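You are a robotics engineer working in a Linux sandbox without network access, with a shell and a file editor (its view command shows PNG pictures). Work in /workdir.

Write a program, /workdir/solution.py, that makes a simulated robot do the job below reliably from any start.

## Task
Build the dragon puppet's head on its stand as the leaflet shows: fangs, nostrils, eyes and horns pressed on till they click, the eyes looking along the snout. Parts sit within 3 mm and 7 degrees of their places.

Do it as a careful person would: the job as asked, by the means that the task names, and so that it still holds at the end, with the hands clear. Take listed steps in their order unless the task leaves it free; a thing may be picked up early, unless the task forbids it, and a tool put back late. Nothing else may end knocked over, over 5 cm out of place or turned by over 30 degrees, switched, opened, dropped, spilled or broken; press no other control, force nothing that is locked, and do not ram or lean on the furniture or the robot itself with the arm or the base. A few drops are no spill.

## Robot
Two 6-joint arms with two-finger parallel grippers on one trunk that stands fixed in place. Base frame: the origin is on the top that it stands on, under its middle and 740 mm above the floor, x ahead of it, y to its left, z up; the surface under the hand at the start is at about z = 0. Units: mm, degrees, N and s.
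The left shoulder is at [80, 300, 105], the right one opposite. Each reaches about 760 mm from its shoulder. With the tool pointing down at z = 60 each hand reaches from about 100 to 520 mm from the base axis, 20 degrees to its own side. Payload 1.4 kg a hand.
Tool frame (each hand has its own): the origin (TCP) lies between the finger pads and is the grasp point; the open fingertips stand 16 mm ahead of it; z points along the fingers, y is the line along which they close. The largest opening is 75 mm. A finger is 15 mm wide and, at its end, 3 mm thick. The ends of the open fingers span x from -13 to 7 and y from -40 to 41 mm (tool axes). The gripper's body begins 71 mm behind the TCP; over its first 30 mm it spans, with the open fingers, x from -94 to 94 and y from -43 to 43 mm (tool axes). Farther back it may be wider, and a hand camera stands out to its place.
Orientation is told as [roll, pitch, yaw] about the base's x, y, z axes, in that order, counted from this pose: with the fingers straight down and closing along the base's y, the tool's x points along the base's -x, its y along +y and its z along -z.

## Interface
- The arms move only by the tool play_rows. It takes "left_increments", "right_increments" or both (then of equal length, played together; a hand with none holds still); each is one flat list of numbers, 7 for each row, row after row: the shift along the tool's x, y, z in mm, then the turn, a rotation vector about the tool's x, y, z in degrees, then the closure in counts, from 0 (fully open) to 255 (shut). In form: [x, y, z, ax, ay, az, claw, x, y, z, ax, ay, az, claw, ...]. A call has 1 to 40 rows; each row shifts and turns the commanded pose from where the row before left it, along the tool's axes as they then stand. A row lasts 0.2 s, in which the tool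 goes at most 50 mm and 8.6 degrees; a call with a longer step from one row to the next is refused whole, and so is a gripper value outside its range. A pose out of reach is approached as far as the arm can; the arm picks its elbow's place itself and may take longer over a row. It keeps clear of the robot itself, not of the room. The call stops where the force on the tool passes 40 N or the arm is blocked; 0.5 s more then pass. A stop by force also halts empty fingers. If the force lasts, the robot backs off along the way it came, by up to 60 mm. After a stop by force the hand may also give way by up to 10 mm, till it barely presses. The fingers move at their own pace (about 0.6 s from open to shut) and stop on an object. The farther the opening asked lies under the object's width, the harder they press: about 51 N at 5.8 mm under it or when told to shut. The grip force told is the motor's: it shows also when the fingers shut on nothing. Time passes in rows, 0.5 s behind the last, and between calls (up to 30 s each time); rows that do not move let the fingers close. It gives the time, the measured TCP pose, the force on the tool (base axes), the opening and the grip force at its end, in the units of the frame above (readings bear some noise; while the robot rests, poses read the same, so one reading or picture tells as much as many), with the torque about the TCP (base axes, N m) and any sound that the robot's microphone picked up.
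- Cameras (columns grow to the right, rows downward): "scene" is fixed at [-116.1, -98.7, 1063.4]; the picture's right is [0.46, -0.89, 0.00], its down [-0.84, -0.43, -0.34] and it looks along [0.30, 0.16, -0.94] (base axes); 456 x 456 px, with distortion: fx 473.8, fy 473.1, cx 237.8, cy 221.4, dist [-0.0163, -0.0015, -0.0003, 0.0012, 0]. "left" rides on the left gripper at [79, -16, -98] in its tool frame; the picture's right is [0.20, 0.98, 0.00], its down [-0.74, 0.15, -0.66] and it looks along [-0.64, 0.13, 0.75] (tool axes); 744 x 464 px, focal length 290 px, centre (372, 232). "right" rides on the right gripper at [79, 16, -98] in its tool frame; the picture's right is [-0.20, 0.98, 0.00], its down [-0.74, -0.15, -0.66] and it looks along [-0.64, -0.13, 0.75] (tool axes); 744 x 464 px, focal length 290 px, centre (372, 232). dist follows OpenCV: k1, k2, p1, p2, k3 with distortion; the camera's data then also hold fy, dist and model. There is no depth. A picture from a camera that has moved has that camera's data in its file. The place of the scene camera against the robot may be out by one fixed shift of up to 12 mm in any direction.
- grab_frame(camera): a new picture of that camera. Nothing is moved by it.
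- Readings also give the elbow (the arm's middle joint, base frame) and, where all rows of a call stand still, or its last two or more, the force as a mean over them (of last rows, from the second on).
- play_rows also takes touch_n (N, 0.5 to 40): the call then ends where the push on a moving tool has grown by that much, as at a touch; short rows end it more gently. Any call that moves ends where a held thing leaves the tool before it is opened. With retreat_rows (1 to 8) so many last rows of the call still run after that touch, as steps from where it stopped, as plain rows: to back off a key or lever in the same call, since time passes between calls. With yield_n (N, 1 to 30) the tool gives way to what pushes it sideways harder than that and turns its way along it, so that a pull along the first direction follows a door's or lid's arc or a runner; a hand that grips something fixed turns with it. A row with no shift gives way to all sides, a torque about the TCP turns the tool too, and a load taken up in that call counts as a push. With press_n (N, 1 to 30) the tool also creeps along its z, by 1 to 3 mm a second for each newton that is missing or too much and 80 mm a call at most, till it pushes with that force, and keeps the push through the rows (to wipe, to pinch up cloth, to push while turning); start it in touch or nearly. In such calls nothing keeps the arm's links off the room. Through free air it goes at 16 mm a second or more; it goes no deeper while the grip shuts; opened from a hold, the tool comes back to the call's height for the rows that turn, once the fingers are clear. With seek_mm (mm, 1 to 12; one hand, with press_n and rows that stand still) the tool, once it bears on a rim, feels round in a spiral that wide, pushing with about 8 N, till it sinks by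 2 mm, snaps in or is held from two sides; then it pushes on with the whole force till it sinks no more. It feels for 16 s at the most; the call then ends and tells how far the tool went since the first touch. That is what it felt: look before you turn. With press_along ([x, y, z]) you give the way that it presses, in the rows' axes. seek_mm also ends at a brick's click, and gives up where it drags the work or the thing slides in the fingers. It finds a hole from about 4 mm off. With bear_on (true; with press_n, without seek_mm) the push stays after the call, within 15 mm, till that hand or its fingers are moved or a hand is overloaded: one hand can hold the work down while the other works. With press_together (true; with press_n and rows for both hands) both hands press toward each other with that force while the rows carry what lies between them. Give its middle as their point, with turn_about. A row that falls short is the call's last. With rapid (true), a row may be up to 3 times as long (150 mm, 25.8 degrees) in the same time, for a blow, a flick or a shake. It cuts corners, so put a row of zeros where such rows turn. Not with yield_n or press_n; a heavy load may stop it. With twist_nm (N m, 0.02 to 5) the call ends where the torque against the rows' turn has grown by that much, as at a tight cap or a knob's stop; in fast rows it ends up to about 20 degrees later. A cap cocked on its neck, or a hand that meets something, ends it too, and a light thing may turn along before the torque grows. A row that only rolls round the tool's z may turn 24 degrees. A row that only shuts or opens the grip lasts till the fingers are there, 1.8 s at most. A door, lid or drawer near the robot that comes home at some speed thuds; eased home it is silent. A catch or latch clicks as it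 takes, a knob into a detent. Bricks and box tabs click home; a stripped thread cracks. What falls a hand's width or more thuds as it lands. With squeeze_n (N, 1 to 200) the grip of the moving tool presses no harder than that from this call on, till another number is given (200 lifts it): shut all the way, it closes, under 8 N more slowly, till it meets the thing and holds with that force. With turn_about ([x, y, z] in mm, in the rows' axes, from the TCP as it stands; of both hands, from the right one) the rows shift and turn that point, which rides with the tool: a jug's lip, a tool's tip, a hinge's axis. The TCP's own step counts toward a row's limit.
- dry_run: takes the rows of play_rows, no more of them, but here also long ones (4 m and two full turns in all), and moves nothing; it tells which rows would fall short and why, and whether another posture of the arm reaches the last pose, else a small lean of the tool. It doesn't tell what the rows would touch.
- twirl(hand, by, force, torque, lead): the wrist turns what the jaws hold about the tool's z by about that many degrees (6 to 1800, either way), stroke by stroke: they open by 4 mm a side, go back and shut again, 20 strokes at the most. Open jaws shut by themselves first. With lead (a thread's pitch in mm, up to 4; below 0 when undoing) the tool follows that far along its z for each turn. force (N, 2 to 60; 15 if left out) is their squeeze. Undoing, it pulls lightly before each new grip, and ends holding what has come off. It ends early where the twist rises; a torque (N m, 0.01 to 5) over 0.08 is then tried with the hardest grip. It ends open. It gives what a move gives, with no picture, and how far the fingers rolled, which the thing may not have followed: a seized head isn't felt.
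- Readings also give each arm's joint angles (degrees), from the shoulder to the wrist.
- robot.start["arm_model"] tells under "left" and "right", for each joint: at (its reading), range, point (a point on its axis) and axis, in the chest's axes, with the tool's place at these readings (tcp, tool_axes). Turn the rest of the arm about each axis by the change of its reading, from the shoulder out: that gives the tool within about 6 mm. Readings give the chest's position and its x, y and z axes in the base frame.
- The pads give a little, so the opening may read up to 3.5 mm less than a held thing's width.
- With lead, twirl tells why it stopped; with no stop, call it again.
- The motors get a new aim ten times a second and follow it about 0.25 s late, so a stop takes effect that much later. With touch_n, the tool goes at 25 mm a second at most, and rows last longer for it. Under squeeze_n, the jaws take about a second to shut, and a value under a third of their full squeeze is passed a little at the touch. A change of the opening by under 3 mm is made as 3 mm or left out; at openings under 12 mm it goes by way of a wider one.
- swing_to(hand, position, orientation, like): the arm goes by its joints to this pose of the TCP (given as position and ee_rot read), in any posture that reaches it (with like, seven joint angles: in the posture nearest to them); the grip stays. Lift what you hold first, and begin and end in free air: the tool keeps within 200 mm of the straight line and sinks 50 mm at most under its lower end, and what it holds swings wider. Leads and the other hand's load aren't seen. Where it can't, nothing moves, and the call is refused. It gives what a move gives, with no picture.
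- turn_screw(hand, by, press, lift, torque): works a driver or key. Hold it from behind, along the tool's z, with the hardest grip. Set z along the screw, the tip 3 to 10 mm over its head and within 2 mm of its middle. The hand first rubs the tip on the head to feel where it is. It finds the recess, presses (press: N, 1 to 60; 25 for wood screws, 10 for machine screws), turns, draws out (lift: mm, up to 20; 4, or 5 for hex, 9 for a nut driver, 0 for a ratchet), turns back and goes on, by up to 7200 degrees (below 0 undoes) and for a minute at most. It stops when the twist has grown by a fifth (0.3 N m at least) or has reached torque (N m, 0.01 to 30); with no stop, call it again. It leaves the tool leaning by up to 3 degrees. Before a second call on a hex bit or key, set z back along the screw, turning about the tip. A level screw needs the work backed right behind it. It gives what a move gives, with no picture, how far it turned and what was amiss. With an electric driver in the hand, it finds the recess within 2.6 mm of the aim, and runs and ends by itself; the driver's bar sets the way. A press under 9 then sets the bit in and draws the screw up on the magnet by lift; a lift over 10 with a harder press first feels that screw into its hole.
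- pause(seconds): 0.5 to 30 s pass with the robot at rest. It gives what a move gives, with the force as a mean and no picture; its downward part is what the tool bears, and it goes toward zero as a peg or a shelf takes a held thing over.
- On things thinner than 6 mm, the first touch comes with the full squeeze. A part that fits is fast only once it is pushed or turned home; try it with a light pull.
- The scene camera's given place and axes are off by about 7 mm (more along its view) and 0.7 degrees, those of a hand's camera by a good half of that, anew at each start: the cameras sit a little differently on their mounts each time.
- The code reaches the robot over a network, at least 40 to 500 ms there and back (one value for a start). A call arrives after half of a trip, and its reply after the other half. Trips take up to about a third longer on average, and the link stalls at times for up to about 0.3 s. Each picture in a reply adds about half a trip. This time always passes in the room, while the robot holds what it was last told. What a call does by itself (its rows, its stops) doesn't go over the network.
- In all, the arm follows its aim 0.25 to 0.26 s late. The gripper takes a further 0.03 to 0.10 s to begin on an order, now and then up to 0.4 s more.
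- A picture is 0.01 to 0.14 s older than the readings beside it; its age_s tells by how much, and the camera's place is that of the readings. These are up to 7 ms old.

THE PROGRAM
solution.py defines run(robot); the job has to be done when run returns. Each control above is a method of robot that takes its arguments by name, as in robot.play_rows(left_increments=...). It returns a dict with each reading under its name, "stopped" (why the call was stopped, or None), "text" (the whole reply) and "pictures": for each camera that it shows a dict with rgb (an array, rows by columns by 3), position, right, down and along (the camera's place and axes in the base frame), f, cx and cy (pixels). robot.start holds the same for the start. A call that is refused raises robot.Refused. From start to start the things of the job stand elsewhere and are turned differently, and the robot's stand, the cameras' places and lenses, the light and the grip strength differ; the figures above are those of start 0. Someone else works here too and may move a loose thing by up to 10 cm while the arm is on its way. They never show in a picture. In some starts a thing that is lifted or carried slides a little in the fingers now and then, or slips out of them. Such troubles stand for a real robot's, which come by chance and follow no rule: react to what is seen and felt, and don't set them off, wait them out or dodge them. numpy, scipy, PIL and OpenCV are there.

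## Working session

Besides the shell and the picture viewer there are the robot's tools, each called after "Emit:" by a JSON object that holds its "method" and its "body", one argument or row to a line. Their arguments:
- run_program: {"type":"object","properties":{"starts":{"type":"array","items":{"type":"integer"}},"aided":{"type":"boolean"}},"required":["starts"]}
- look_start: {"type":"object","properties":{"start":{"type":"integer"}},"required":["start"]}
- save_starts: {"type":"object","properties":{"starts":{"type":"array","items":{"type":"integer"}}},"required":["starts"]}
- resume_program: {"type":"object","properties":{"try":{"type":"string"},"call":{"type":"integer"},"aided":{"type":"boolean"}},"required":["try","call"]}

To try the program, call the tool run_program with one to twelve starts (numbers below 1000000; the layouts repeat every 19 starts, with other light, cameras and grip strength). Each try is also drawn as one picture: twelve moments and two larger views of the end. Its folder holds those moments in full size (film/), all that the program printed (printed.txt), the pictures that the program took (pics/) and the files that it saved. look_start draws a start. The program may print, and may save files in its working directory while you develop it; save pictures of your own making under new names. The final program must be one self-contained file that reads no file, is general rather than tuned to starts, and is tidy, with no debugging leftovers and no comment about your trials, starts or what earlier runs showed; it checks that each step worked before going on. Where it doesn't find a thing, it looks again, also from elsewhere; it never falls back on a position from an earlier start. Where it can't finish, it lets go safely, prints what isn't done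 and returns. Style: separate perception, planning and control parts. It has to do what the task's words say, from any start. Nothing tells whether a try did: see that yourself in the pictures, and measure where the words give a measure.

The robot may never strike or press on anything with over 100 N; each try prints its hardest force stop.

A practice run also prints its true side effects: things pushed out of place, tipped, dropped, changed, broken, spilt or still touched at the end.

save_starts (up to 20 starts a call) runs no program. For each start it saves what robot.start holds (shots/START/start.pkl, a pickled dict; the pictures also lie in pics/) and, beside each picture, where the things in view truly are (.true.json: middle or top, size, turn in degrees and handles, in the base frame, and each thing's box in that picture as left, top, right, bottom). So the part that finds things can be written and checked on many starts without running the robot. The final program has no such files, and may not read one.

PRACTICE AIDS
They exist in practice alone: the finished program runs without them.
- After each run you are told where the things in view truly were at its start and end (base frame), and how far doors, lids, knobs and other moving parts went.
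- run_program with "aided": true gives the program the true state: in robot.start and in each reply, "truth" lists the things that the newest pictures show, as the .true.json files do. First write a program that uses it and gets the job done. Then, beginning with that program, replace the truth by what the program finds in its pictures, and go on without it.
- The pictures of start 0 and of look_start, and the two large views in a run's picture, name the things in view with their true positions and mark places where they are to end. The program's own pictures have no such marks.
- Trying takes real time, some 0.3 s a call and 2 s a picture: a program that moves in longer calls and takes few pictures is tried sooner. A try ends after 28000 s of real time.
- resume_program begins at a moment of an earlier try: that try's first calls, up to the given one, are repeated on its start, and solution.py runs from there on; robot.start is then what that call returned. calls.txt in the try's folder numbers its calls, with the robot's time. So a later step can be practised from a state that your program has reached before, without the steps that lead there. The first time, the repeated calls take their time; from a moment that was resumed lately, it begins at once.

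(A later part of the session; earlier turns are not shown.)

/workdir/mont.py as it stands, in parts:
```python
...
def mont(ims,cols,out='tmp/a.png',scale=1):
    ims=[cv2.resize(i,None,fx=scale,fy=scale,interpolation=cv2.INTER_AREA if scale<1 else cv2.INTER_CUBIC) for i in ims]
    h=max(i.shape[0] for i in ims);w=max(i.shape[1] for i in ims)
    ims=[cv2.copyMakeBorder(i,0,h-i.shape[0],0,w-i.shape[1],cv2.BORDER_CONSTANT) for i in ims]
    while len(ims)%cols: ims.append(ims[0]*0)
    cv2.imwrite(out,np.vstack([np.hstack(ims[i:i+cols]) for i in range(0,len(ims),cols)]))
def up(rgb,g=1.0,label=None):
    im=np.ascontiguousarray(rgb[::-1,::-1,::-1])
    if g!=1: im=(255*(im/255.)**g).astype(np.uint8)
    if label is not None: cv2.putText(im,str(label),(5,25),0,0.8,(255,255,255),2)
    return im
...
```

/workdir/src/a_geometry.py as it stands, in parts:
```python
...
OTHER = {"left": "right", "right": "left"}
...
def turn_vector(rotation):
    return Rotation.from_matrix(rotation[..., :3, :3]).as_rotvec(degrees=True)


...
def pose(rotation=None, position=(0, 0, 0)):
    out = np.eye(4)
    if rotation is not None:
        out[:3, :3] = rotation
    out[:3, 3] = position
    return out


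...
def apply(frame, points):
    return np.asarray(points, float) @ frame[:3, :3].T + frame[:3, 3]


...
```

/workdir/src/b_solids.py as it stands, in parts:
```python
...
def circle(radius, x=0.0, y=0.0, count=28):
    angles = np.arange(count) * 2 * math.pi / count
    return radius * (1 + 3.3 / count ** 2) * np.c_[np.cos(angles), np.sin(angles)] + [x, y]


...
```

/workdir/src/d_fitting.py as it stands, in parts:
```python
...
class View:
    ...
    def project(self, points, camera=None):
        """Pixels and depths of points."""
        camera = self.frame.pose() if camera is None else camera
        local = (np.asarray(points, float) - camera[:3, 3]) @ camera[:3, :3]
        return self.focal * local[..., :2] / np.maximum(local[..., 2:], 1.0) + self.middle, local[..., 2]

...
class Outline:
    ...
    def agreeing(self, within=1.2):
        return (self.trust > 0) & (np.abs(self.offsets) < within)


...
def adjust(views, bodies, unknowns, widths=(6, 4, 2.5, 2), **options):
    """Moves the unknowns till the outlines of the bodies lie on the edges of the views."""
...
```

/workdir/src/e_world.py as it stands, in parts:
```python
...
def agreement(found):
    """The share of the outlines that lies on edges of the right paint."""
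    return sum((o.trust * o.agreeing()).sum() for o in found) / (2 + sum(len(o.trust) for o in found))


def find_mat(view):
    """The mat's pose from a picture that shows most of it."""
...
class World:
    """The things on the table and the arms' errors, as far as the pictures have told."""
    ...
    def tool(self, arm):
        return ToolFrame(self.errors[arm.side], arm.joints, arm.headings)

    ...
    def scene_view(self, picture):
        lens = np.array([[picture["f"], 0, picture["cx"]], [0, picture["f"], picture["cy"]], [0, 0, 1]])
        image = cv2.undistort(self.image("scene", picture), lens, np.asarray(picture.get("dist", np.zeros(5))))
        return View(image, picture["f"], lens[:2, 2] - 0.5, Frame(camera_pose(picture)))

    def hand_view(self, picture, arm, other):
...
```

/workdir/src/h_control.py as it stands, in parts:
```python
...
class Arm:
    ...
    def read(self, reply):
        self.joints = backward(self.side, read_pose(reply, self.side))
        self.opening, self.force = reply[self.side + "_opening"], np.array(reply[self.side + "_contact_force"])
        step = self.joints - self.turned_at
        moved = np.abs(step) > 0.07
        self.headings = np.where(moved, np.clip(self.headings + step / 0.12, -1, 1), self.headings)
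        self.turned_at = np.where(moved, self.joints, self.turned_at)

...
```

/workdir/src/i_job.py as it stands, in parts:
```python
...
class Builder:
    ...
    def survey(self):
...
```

View /workdir/runs/009_start15/film.png

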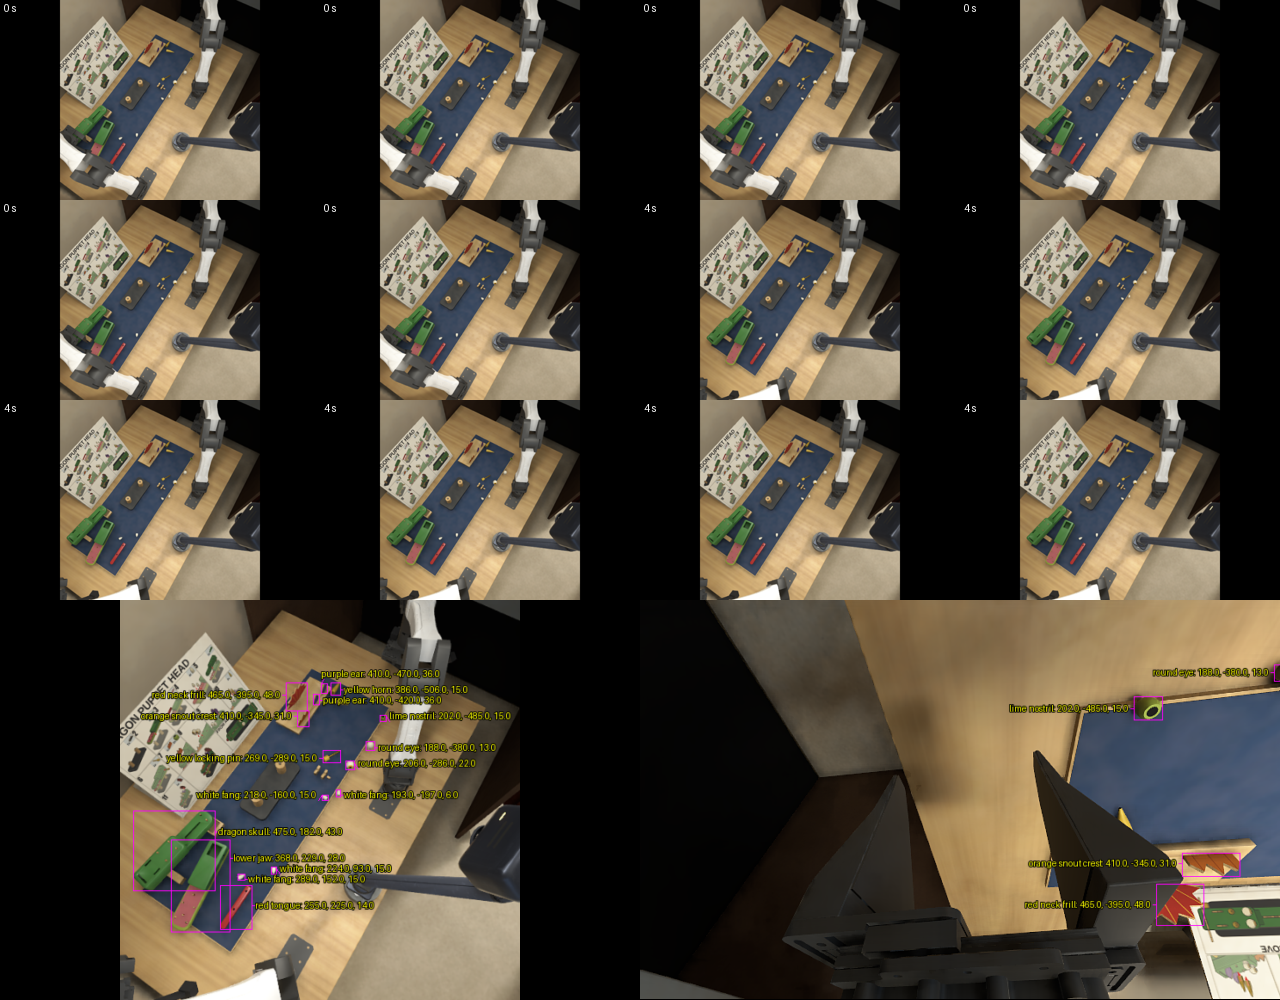

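View /workdir/runs/009_start2/film.png

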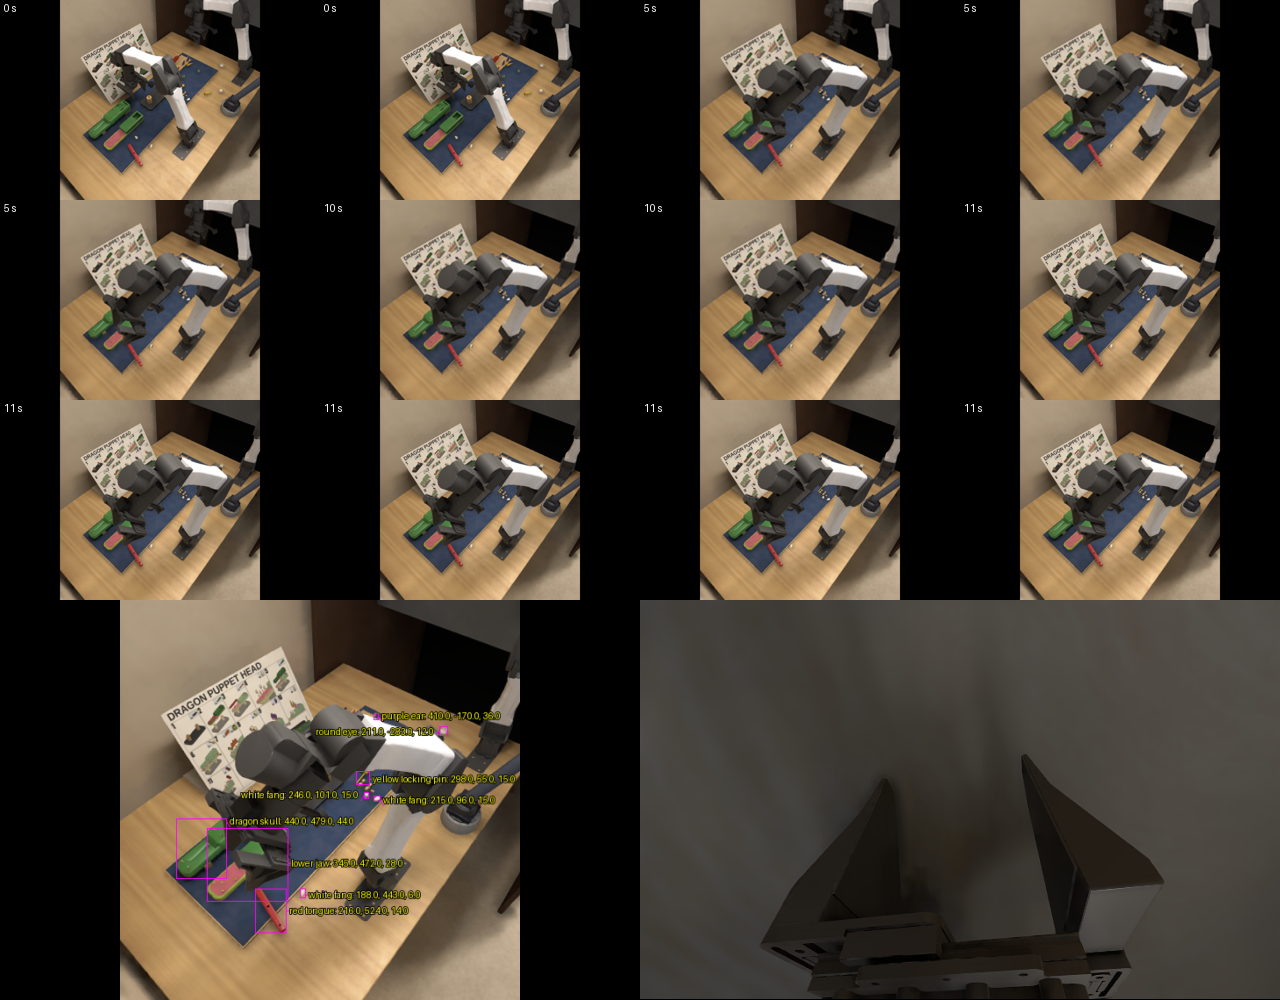

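```bash
cd /workdir && ls runs/009_start2/pics runs/009_start15/pics runs/009_start15/film; cat runs/009_start15/calls.txt | cut -c1-400; cat runs/009_start15/printed.txt | cut -c1-600; python3 -c "
from mont import *
import glob
fs=sorted(glob.glob('runs/009_start2/pics/*scene.png'))+sorted(glob.glob('runs/009_start15/pics/*.png'))
print(fs)
mont([cv2.imread(f) for f in fs],3)
import json
for k in range(19):
    s=pickle.load(open(f'shots/{k}/start.pkl','rb')); p=s['pictures']['scene']; print(k,np.round(p['position']),np.round(p['along'],2),round(p['f']),p['rgb'].shape, np.round(s['left_position']),np.round(s['right_position']))
"
```

```text
runs/009_start15/film:
00_0s.png
01_0s.png
02_0s.png
03_0s.png
04_0s.png
05_0s.png
06_4s.png
07_4s.png
08_4s.png
09_4s.png
10_4s.png
11_4s.png

runs/009_start15/pics:
000_left.json
000_left.png
000_right.json
000_right.png
000_scene.json
000_scene.png

runs/009_start2/pics:
000_left.json
000_left.png
000_right.json
000_right.png
000_scene.json
000_scene.png
005_scene.json
005_scene.png
1 4.3 s play_rows
Traceback (most recent call last):
  File "solution.py", line 1328, in run
    try: b.survey()
         ~~~~~~~~^^
  File "solution.py", line 1299, in survey
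    arm.follow([arm.joints, raised, PARKED])
    ~~~~~~~~~~^^^^^^^^^^^^^^^^^^^^^^^^^^^^^^
  File "solution.py", line 1246, in follow
    self.play(np.vstack(aims + [corners[-1]]))
    ~~~~~~~~~^^^^^^^^^^^^^^^^^^^^^^^^^^^^^^^^^
  File "solution.py", line 1226, in play
    raise Trouble(f"the {self.side} arm was stopped: {reply['stopped'] or 'out of reach'}")
<run_path>.Trouble: the left arm was stopped: stopped in row 19 (left hand): the force on the tool passed its limit at 45 N (the readings are from after the stop); the commanded pose is now the measured one

During handling of the above exception, another exception occurred:

Traceback (most recent call last):
  File "solution.py", line 1330, in run
    print('cpu',time.process_time()-t,len(shots),b.world.mat.pose()[:3,3])
                                                 ^^^^^^^^^^^^^^^^
AttributeError: 'NoneType' object has no attribute 'pose'
['runs/009_start2/pics/000_scene.png', 'runs/009_start2/pics/005_scene.png', 'runs/009_start15/pics/000_left.png', 'runs/009_start15/pics/000_right.png', 'runs/009_start15/pics/000_scene.png']
0 [-116.  -99. 1063.] [ 0.3   0.16 -0.94] 474 (456, 456, 3) [398. 297. 103.] [ 398. -297.  118.]
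1 [  -8.  214. 1112.] [ 0.31 -0.16 -0.94] 391 (456, 456, 3) [398. 298. 114.] [ 397. -298.  122.]
2 [-119.  690.  882.] [ 0.4  -0.47 -0.79] 431 (456, 456, 3) [397. 297. 114.] [ 397. -298.  121.]
3 [-161. -332.  827.] [ 0.43  0.43 -0.79] 498 (456, 456, 3) [396. 297. 114.] [ 398. -297.  121.]
4 [-133.  219. 1063.] [ 0.38 -0.03 -0.93] 423 (456, 456, 3) [396. 297. 114.] [ 398. -297.  121.]
5 [ -47. -106. 1014.] [ 0.24  0.2  -0.95] 445 (456, 456, 3) [399. 297. 118.] [ 398. -297.  120.]
6 [  89.  -22. 1066.] [ 0.17  0.1  -0.98] 447 (456, 456, 3) [397. 297. 113.] [ 398. -298.  120.]
7 [ -70.   40. 1019.] [ 0.37 -0.02 -0.93] 413 (456, 456, 3) [398. 297. 111.] [ 398. -297.  120.]
8 [   1. -583.  935.] [ 0.25  0.48 -0.84] 465 (456, 456, 3) [398. 297. 117.] [ 398. -298.  124.]
9 [  -5.   13. 1095.] [ 0.24  0.05 -0.97] 489 (456, 456, 3) [399. 297. 118.] [ 398. -297.  120.]
10 [-115. -513.  854.] [ 0.38  0.48 -0.79] 474 (456, 456, 3) [398. 297. 114.] [ 398. -297.  120.]
11 [ -99.  -11. 1036.] [ 0.38  0.15 -0.91] 402 (456, 456, 3) [394. 297. 115.] [ 398. -297.  122.]
12 [-198.  462.  973.] [ 0.49 -0.36 -0.8 ] 432 (456, 456, 3) [395. 297. 115.] [ 397. -297.  121.]
13 [  56.  -37. 1117.] [ 0.11  0.11 -0.99] 416 (456, 456, 3) [396. 297. 114.] [ 399. -297.  121.]
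14 [-116.  420.  932.] [ 0.39 -0.43 -0.82] 409 (456, 456, 3) [396. 297. 114.] [ 398. -297.  121.]
15 [  11.  177. 1076.] [ 0.19 -0.31 -0.93] 445 (456, 456, 3) [397. 297. 113.] [ 187. -628.  120.]
16 [-77.  20. 620.] [ 0.57  0.14 -0.81] 246 (456, 456, 3) [398. 297. 114.] [ 398. -297.  122.]
17 [  64.  458. 1082.] [ 0.21 -0.33 -0.92] 409 (456, 456, 3) [397. 297. 113.] [ 398. -297.  120.]
18 [-156.  224. 1413.] [ 0.32 -0.11 -0.94] 562 (456, 456, 3) [396. 297. 107.] [ 398. -297.  123.]
```

View /workdir/tmp/a.png

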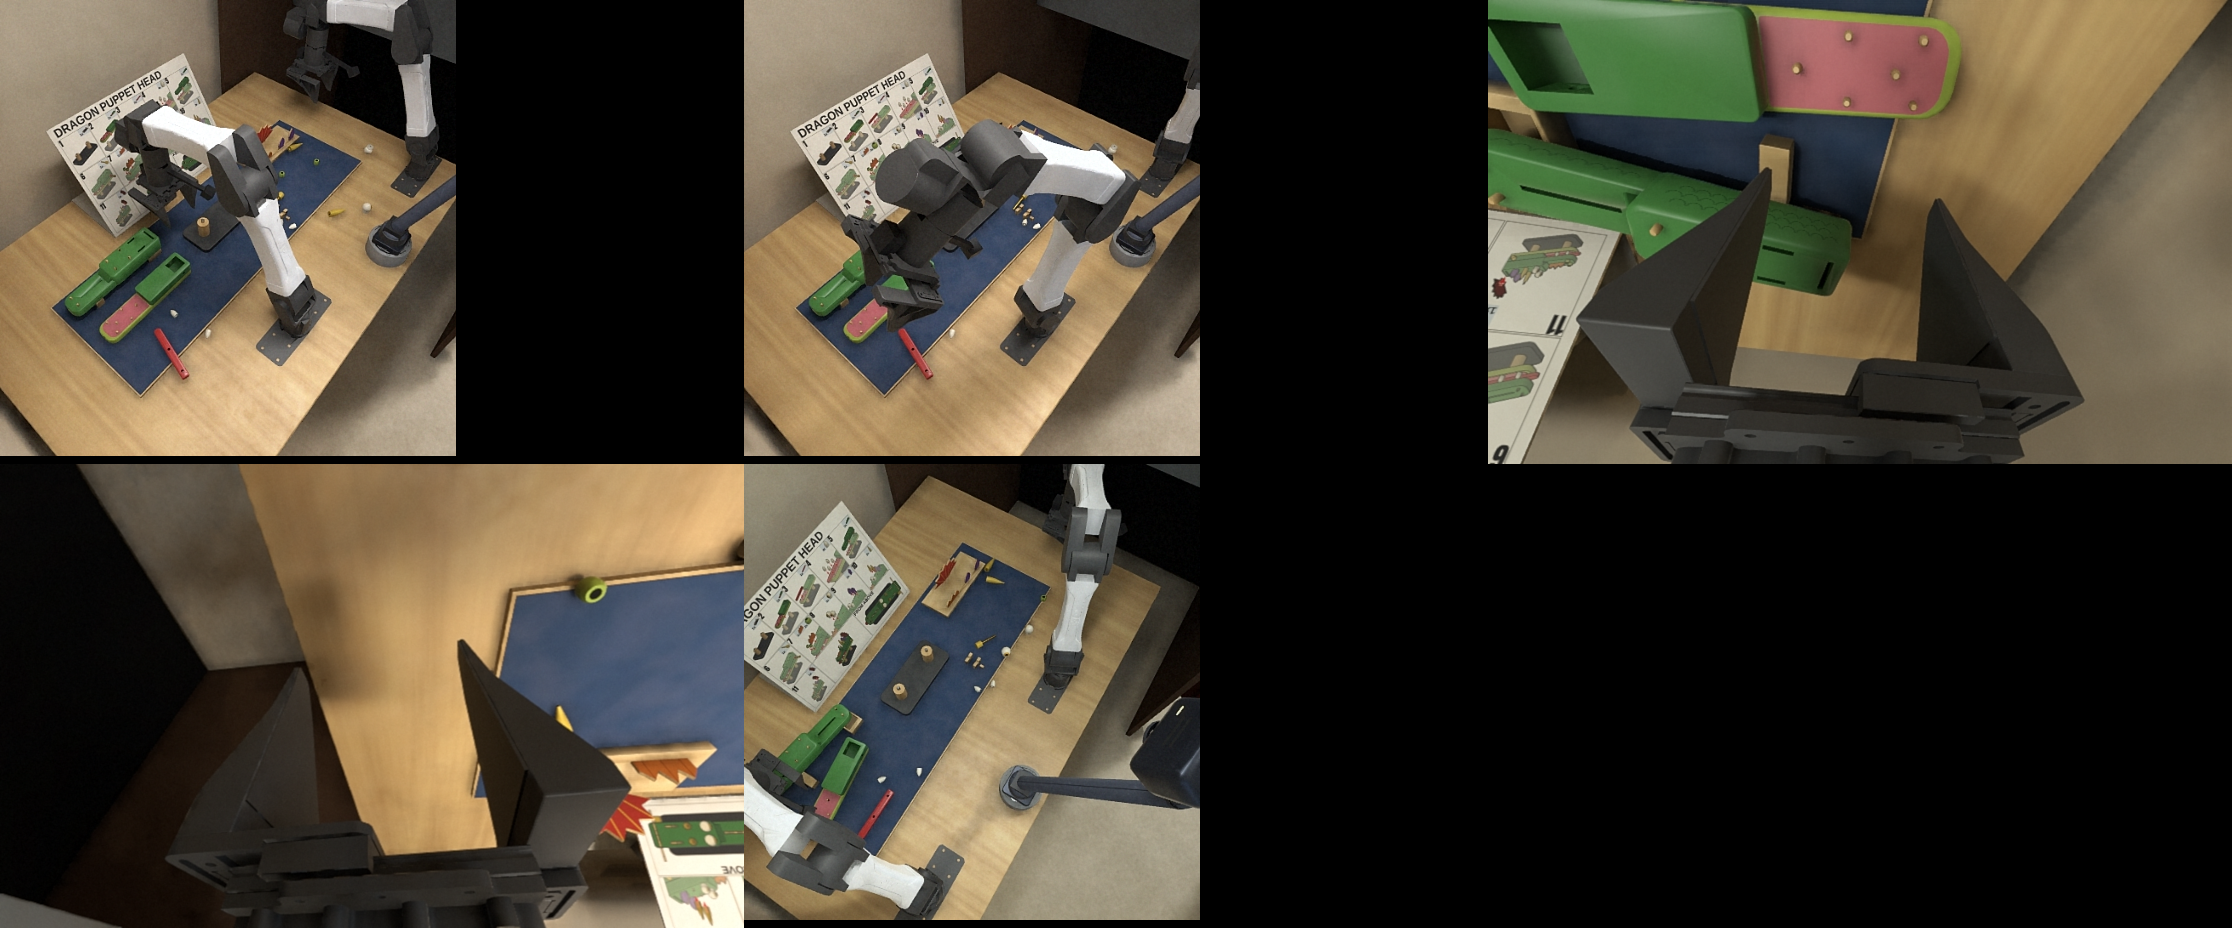

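```bash
cd /workdir
cat > dv.py <<'E'
import glob,pickle,sys,types
for f in sorted(glob.glob('src/*.py')): exec(compile(open(f).read(),f,'exec'))
from mont import *
np.set_printoptions(suppress=True,linewidth=190,precision=2)
NS=types.SimpleNamespace
def draw(view,found,s=2,crop=None):
    im=(255*(np.clip(view.image,0,255)/255.)**.7).astype(np.uint8)[:,:,::-1]; im=cv2.resize(im,None,fx=s,fy=s,interpolation=cv2.INTER_CUBIC)
    for o in found:
        if o.view is not view: continue
        px=view.project(apply(o.body.pose(),o.local))[0]
        for u,t,a in zip(px,o.trust,o.agreeing()):
            cv2.circle(im,tuple(np.round((u+.5)*s*4-2).astype(int)),4 if s<3 else 5,(0,255,0) if a else (0,255,255) if t>0 else (0,0,255),-1,cv2.LINE_AA,2)
    if crop is not None:
        c,r=crop; im=cv2.getRectSubPix(im,(2*r*s,2*r*s),tuple(float(x) for x in (np.array(c)+.5)*s))
    return np.ascontiguousarray(im[::-1,::-1])
E
python3 -c "
from mont import *
st,sc,sh=pickle.load(open('runs/009_start5/survey.pkl','rb'))
mont([up(r['pictures'][s]['rgb'],.8,str(i)+s[0]) for i,(r,s,a) in enumerate(sh)],4,scale=.6)
print(sh[0][0]['pictures'][sh[0][1]].keys(), sh[0][0]['pictures'][sh[0][1]]['right'])
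"
```

```text
dict_keys(['position', 'right', 'down', 'along', 'f', 'cx', 'cy', 'age_s', 'rgb']) [0.3642 0.8504 0.3797]
```

View /workdir/tmp/a.png

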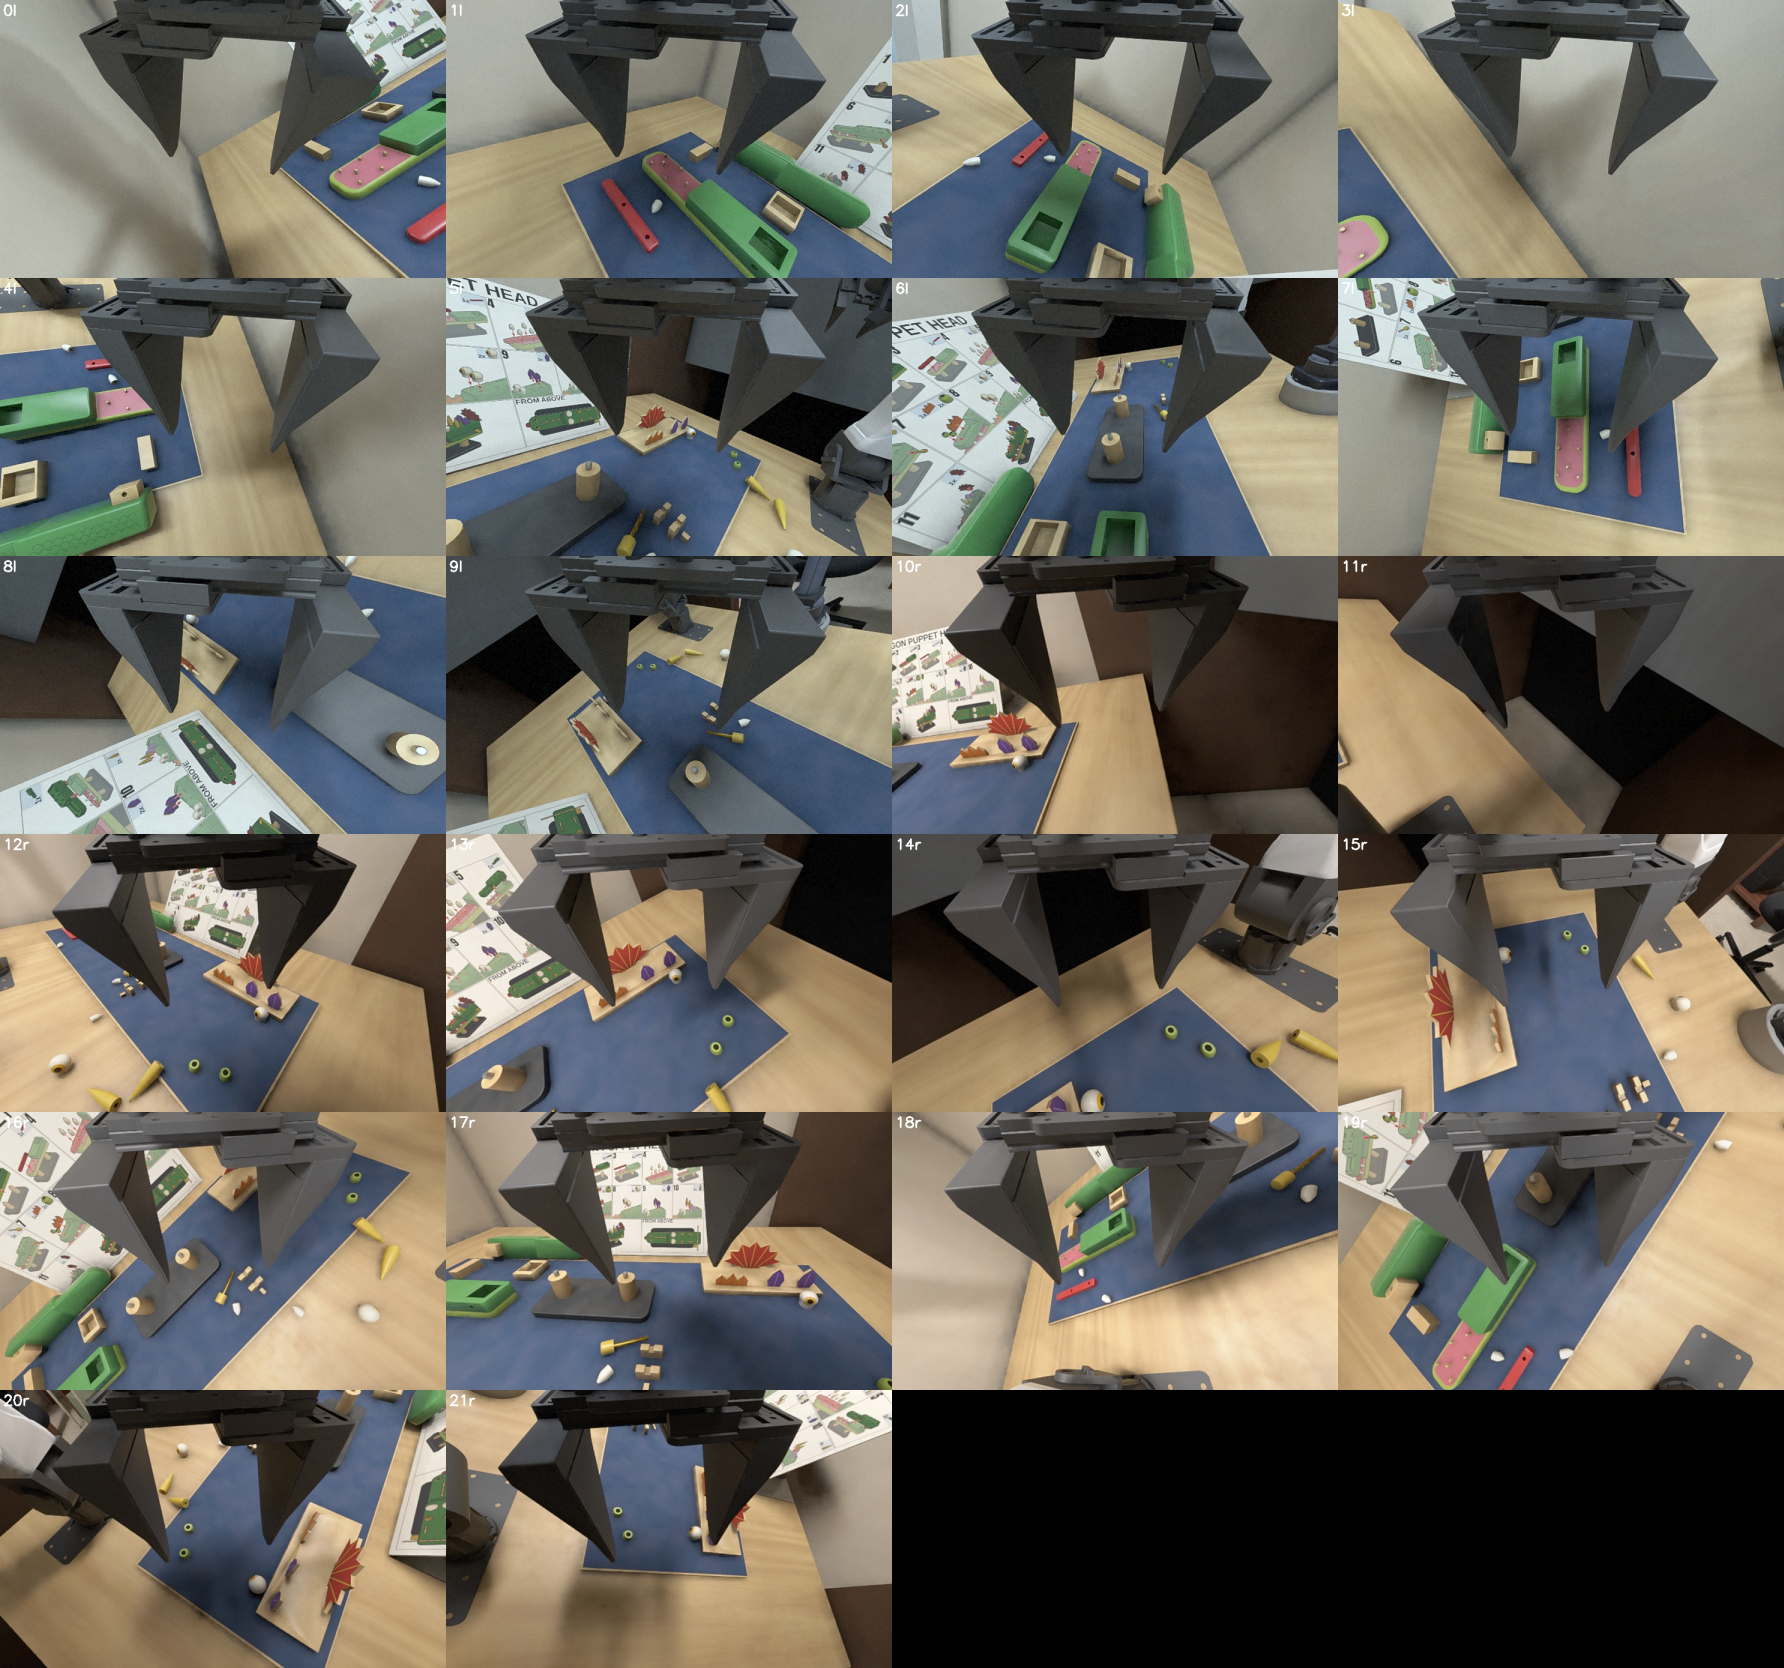

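```bash
cd /workdir
cat > s1.py <<'E'
from dv import *
def load(k,run='009'):
    st,sc,sh=pickle.load(open(f'runs/{run}_start{k}/survey.pkl','rb'))
    w=World(st); w.mat=find_mat(w.scene_view(st['pictures']['scene'])); w.landmarks.append(w.mat)
    vs=[w.hand_view(r['pictures'][s],NS(**a[s]),NS(**a[OTHER[s]])) for r,s,a in sh]
    return w,vs
if __name__=='__main__':
  for k in map(int,sys.argv[1:]):
    w,vs=load(k); t=time.time()
    print(k,w.mat.pose()[:3,3],turn_vector(w.mat.pose()))
    E=w.errors
    coarse=[u for e in E.values() for u in (e.offsets,e.footing)]+[w.mat.frame.error]
    hands=[b for v in vs for b in v.hand[:2]]
    f=adjust(vs,hands,[e.seating for e in E.values()],(12,6,3))
    print(' fingers',round(agreement(f),2),[e.seating.value for e in E.values()],time.time()-t)
    for ws in((45,30),(20,12),(8,5)):
        f=adjust(vs,[w.mat],coarse,ws,most=120); print(' ',round(agreement(f),2),[e.offsets.value for e in E.values()],time.time()-t)
    f=adjust(vs,[w.mat]+hands,[u for e in E.values() for u in e.unknowns]+[w.mat.frame.error]+[v.tool.play for v in vs],(4,2.5))
    print(' ',round(agreement(f),2),time.time()-t,w.mat.pose()[:3,3])
    for e in E.values(): print('  ',e.offsets.value,e.footing.value,e.seating.value,np.sqrt(np.diag(e.offsets.covariance)))
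    mont([draw(v,f,1) for v in vs[::2]],4,scale=.6)
E
python3 s1.py 1 9 17 5
```

```text
1 [341.87  -7.7    9.  ] [-0.    0.   -0.17]
 fingers 0.54 [array([-0.15,  0.14,  0.29, -0.09, -0.26, -1.42]), array([-0.17,  0.27, -0.11, -0.19,  0.15,  0.58])] 0.2861299514770508
  0.54 [array([ 0.63,  0.68,  0.29, -0.22,  1.55, -1.24]), array([ 0.35,  0.04,  0.9 , -2.57,  1.55,  3.31])] 0.4376871585845947
  0.57 [array([ 0.61,  0.72,  0.68, -0.55,  1.57, -1.27]), array([ 0.36, -0.03,  1.38, -3.13,  1.68,  3.36])] 0.575695276260376
  0.59 [array([ 0.63,  0.73,  0.79, -0.64,  1.55, -1.26]), array([ 0.38, -0.27,  1.66, -3.3 ,  1.67,  3.37])] 0.7091937065124512
  0.6 1.0534389019012451 [345.81  -6.48   9.  ]
   [ 0.53  0.28 -0.04  0.35  1.35 -1.4 ] [-0.07 -1.06 -0.   -2.03 -3.56 -2.  ] [-0.25  0.1   0.22 -0.06 -0.54 -1.3 ] [0.5  0.19 0.39 0.32 0.11 0.11]
   [ 0.32 -0.23  0.56 -2.32  1.58  3.15] [  0.14  -0.8    0.   -11.8   -0.72   0.57] [-0.04  0.33  0.02 -0.36  0.61  0.58] [0.5  0.17 0.55 0.5  0.08 0.09]
9 [370.31  85.     9.  ] [-0.   -0.   -0.83]
 fingers 0.58 [array([ 0.04, -0.21,  0.54, -6.39, -0.68,  3.26]), array([-0.4 ,  0.43, -0.05,  1.91,  2.32, -1.8 ])] 0.28556394577026367
  0.7 [array([ 0.38, -0.4 ,  0.92, -5.54, -1.24,  0.71]), array([-0.55,  1.16,  0.49,  1.8 ,  1.64,  2.35])] 0.42801523208618164
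  0.71 [array([ 0.37, -0.53,  1.61, -6.1 , -1.26,  0.7 ]), array([-0.52,  1.3 ,  0.96,  1.32,  1.68,  2.37])] 0.5575246810913086
  0.71 [array([ 0.38, -0.53,  1.77, -6.23, -1.25,  0.7 ]), array([-0.51,  1.26,  1.16,  1.14,  1.69,  2.36])] 0.6800415515899658
  0.66 1.0024933815002441 [364.89  86.65   9.  ]
   [ 0.35 -0.61  0.76 -5.13 -1.31  0.58] [ 0.   -0.07 -0.    0.74 -2.92  3.83] [-0.05 -0.17  0.45 -6.52 -0.98  3.26] [0.5  0.19 0.74 0.69 0.1  0.11]
   [-0.56  1.02  0.6   1.79  1.6   2.3 ] [ 0.17 -1.88 -0.   18.32 -2.88 -1.38] [-0.39  0.43 -0.04  1.89  2.36 -1.79] [0.5  0.22 0.52 0.48 0.08 0.1 ]
17 [366.48  83.98   9.  ] [-0.   -0.    0.33]
 fingers 0.6 [array([ 0.26,  0.14, -0.01, -4.29,  3.  , -1.71]), array([ 0.07, -0.07, -0.34, -0.35,  1.56, -0.52])] 0.2622642517089844
  0.66 [array([ 0.16,  0.34, -0.66, -0.38,  1.46,  1.83]), array([-0.14,  0.37,  0.47,  1.59, -0.71,  1.25])] 0.3935887813568115
  0.68 [array([ 0.19,  0.44, -0.81, -0.28,  1.49,  1.83]), array([-0.11,  0.37,  0.85,  1.24, -0.7 ,  1.25])] 0.5188531875610352
  0.69 [array([ 0.17,  0.47, -0.94, -0.18,  1.47,  1.81]), array([-0.12,  0.34,  0.9 ,  1.21, -0.72,  1.25])] 0.63808274269104
  0.66 0.9478445053100586 [359.15  88.36   9.  ]
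   [ 0.33  0.33 -0.13 -0.78  1.58  1.94] [-0.04 -0.93 -0.    6.21 -7.46 -1.71] [ 0.14  0.05 -0.12 -4.19  2.59 -1.5 ] [0.5  0.17 0.61 0.53 0.08 0.1 ]
   [-0.13  0.14 -0.03  2.25 -0.74  1.16] [-0.06 -0.76 -0.   19.57 -7.96 -3.09] [ 0.14 -0.12 -0.27 -0.31  1.81 -0.4 ] [0.5  0.19 0.49 0.44 0.07 0.09]
5 [340.83  85.86   9.  ] [-0.   -0.   -0.09]
 fingers 0.68 [array([-0.13, -0.07,  0.27, -4.3 , -0.09,  0.64]), array([ 0.01,  0.39, -0.42, -1.96, -3.97,  1.88])] 0.28748059272766113
  0.71 [array([ 0.1 ,  0.81, -1.34, -4.32, -0.35,  4.94]), array([-0.01,  0.57,  0.63,  1.81,  1.21,  1.56])] 0.4269266128540039
  0.74 [array([ 0.07,  1.29, -2.15, -3.85, -0.32,  4.94]), array([0.01, 0.63, 0.96, 1.5 , 1.26, 1.57])] 0.5577940940856934
  0.74 [array([ 0.02,  1.38, -2.37, -3.72, -0.37,  4.94]), array([-0.  ,  0.71,  0.72,  1.68,  1.26,  1.57])] 0.6816644668579102
  0.73 0.9954180717468262 [345.82  88.03   9.  ]
   [ 0.11  0.12 -0.46 -4.61 -0.52  4.83] [  0.14  -0.71  -0.   -22.58  -1.92  -1.28] [-0.37 -0.16  0.06 -4.27 -0.86  0.93] [0.5  0.28 0.62 0.49 0.1  0.09]
   [0.2  0.43 0.36 2.3  1.37 1.8 ] [-0.16 -1.19  0.    5.02 -5.74 -2.56] [-0.02  0.17 -0.47 -1.58 -4.1   2.19] [0.5  0.21 0.6  0.53 0.08 0.1 ]
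```

View /workdir/tmp/a.png

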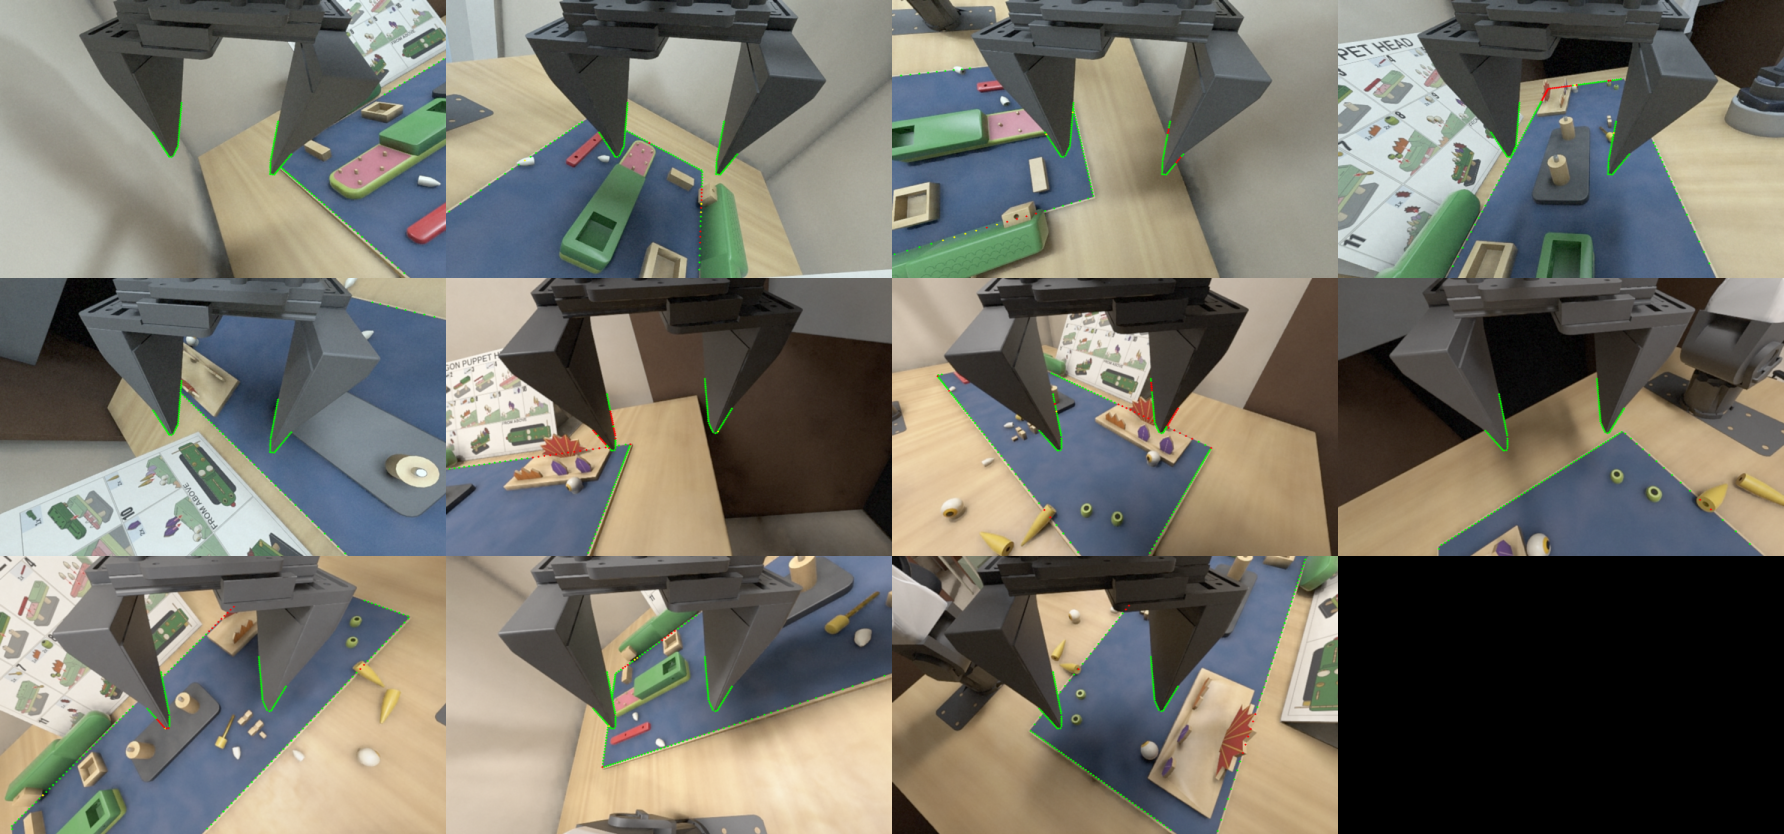

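```bash
cd /workdir && python3 - <<'E'
from mont import *
st,sc,sh=pickle.load(open('runs/009_start5/survey.pkl','rb'))
def crop(i,x,y,r=70):
    im=up(sh[i][0]['pictures'][sh[i][1]]['rgb'],.8); return cv2.resize(cv2.getRectSubPix(im,(2*r,2*r),(x/.6,y/.6)),(420,420),interpolation=cv2.INTER_CUBIC)
mont([crop(4,125,215,45),crop(19,75,185,50),crop(2,262,200,50),crop(4,30,205,50),crop(5,215,245,55),crop(17,190,248,55),crop(14,385,215,70),crop(7,45,165,50)],4)
E
```

```text
(no output)
```

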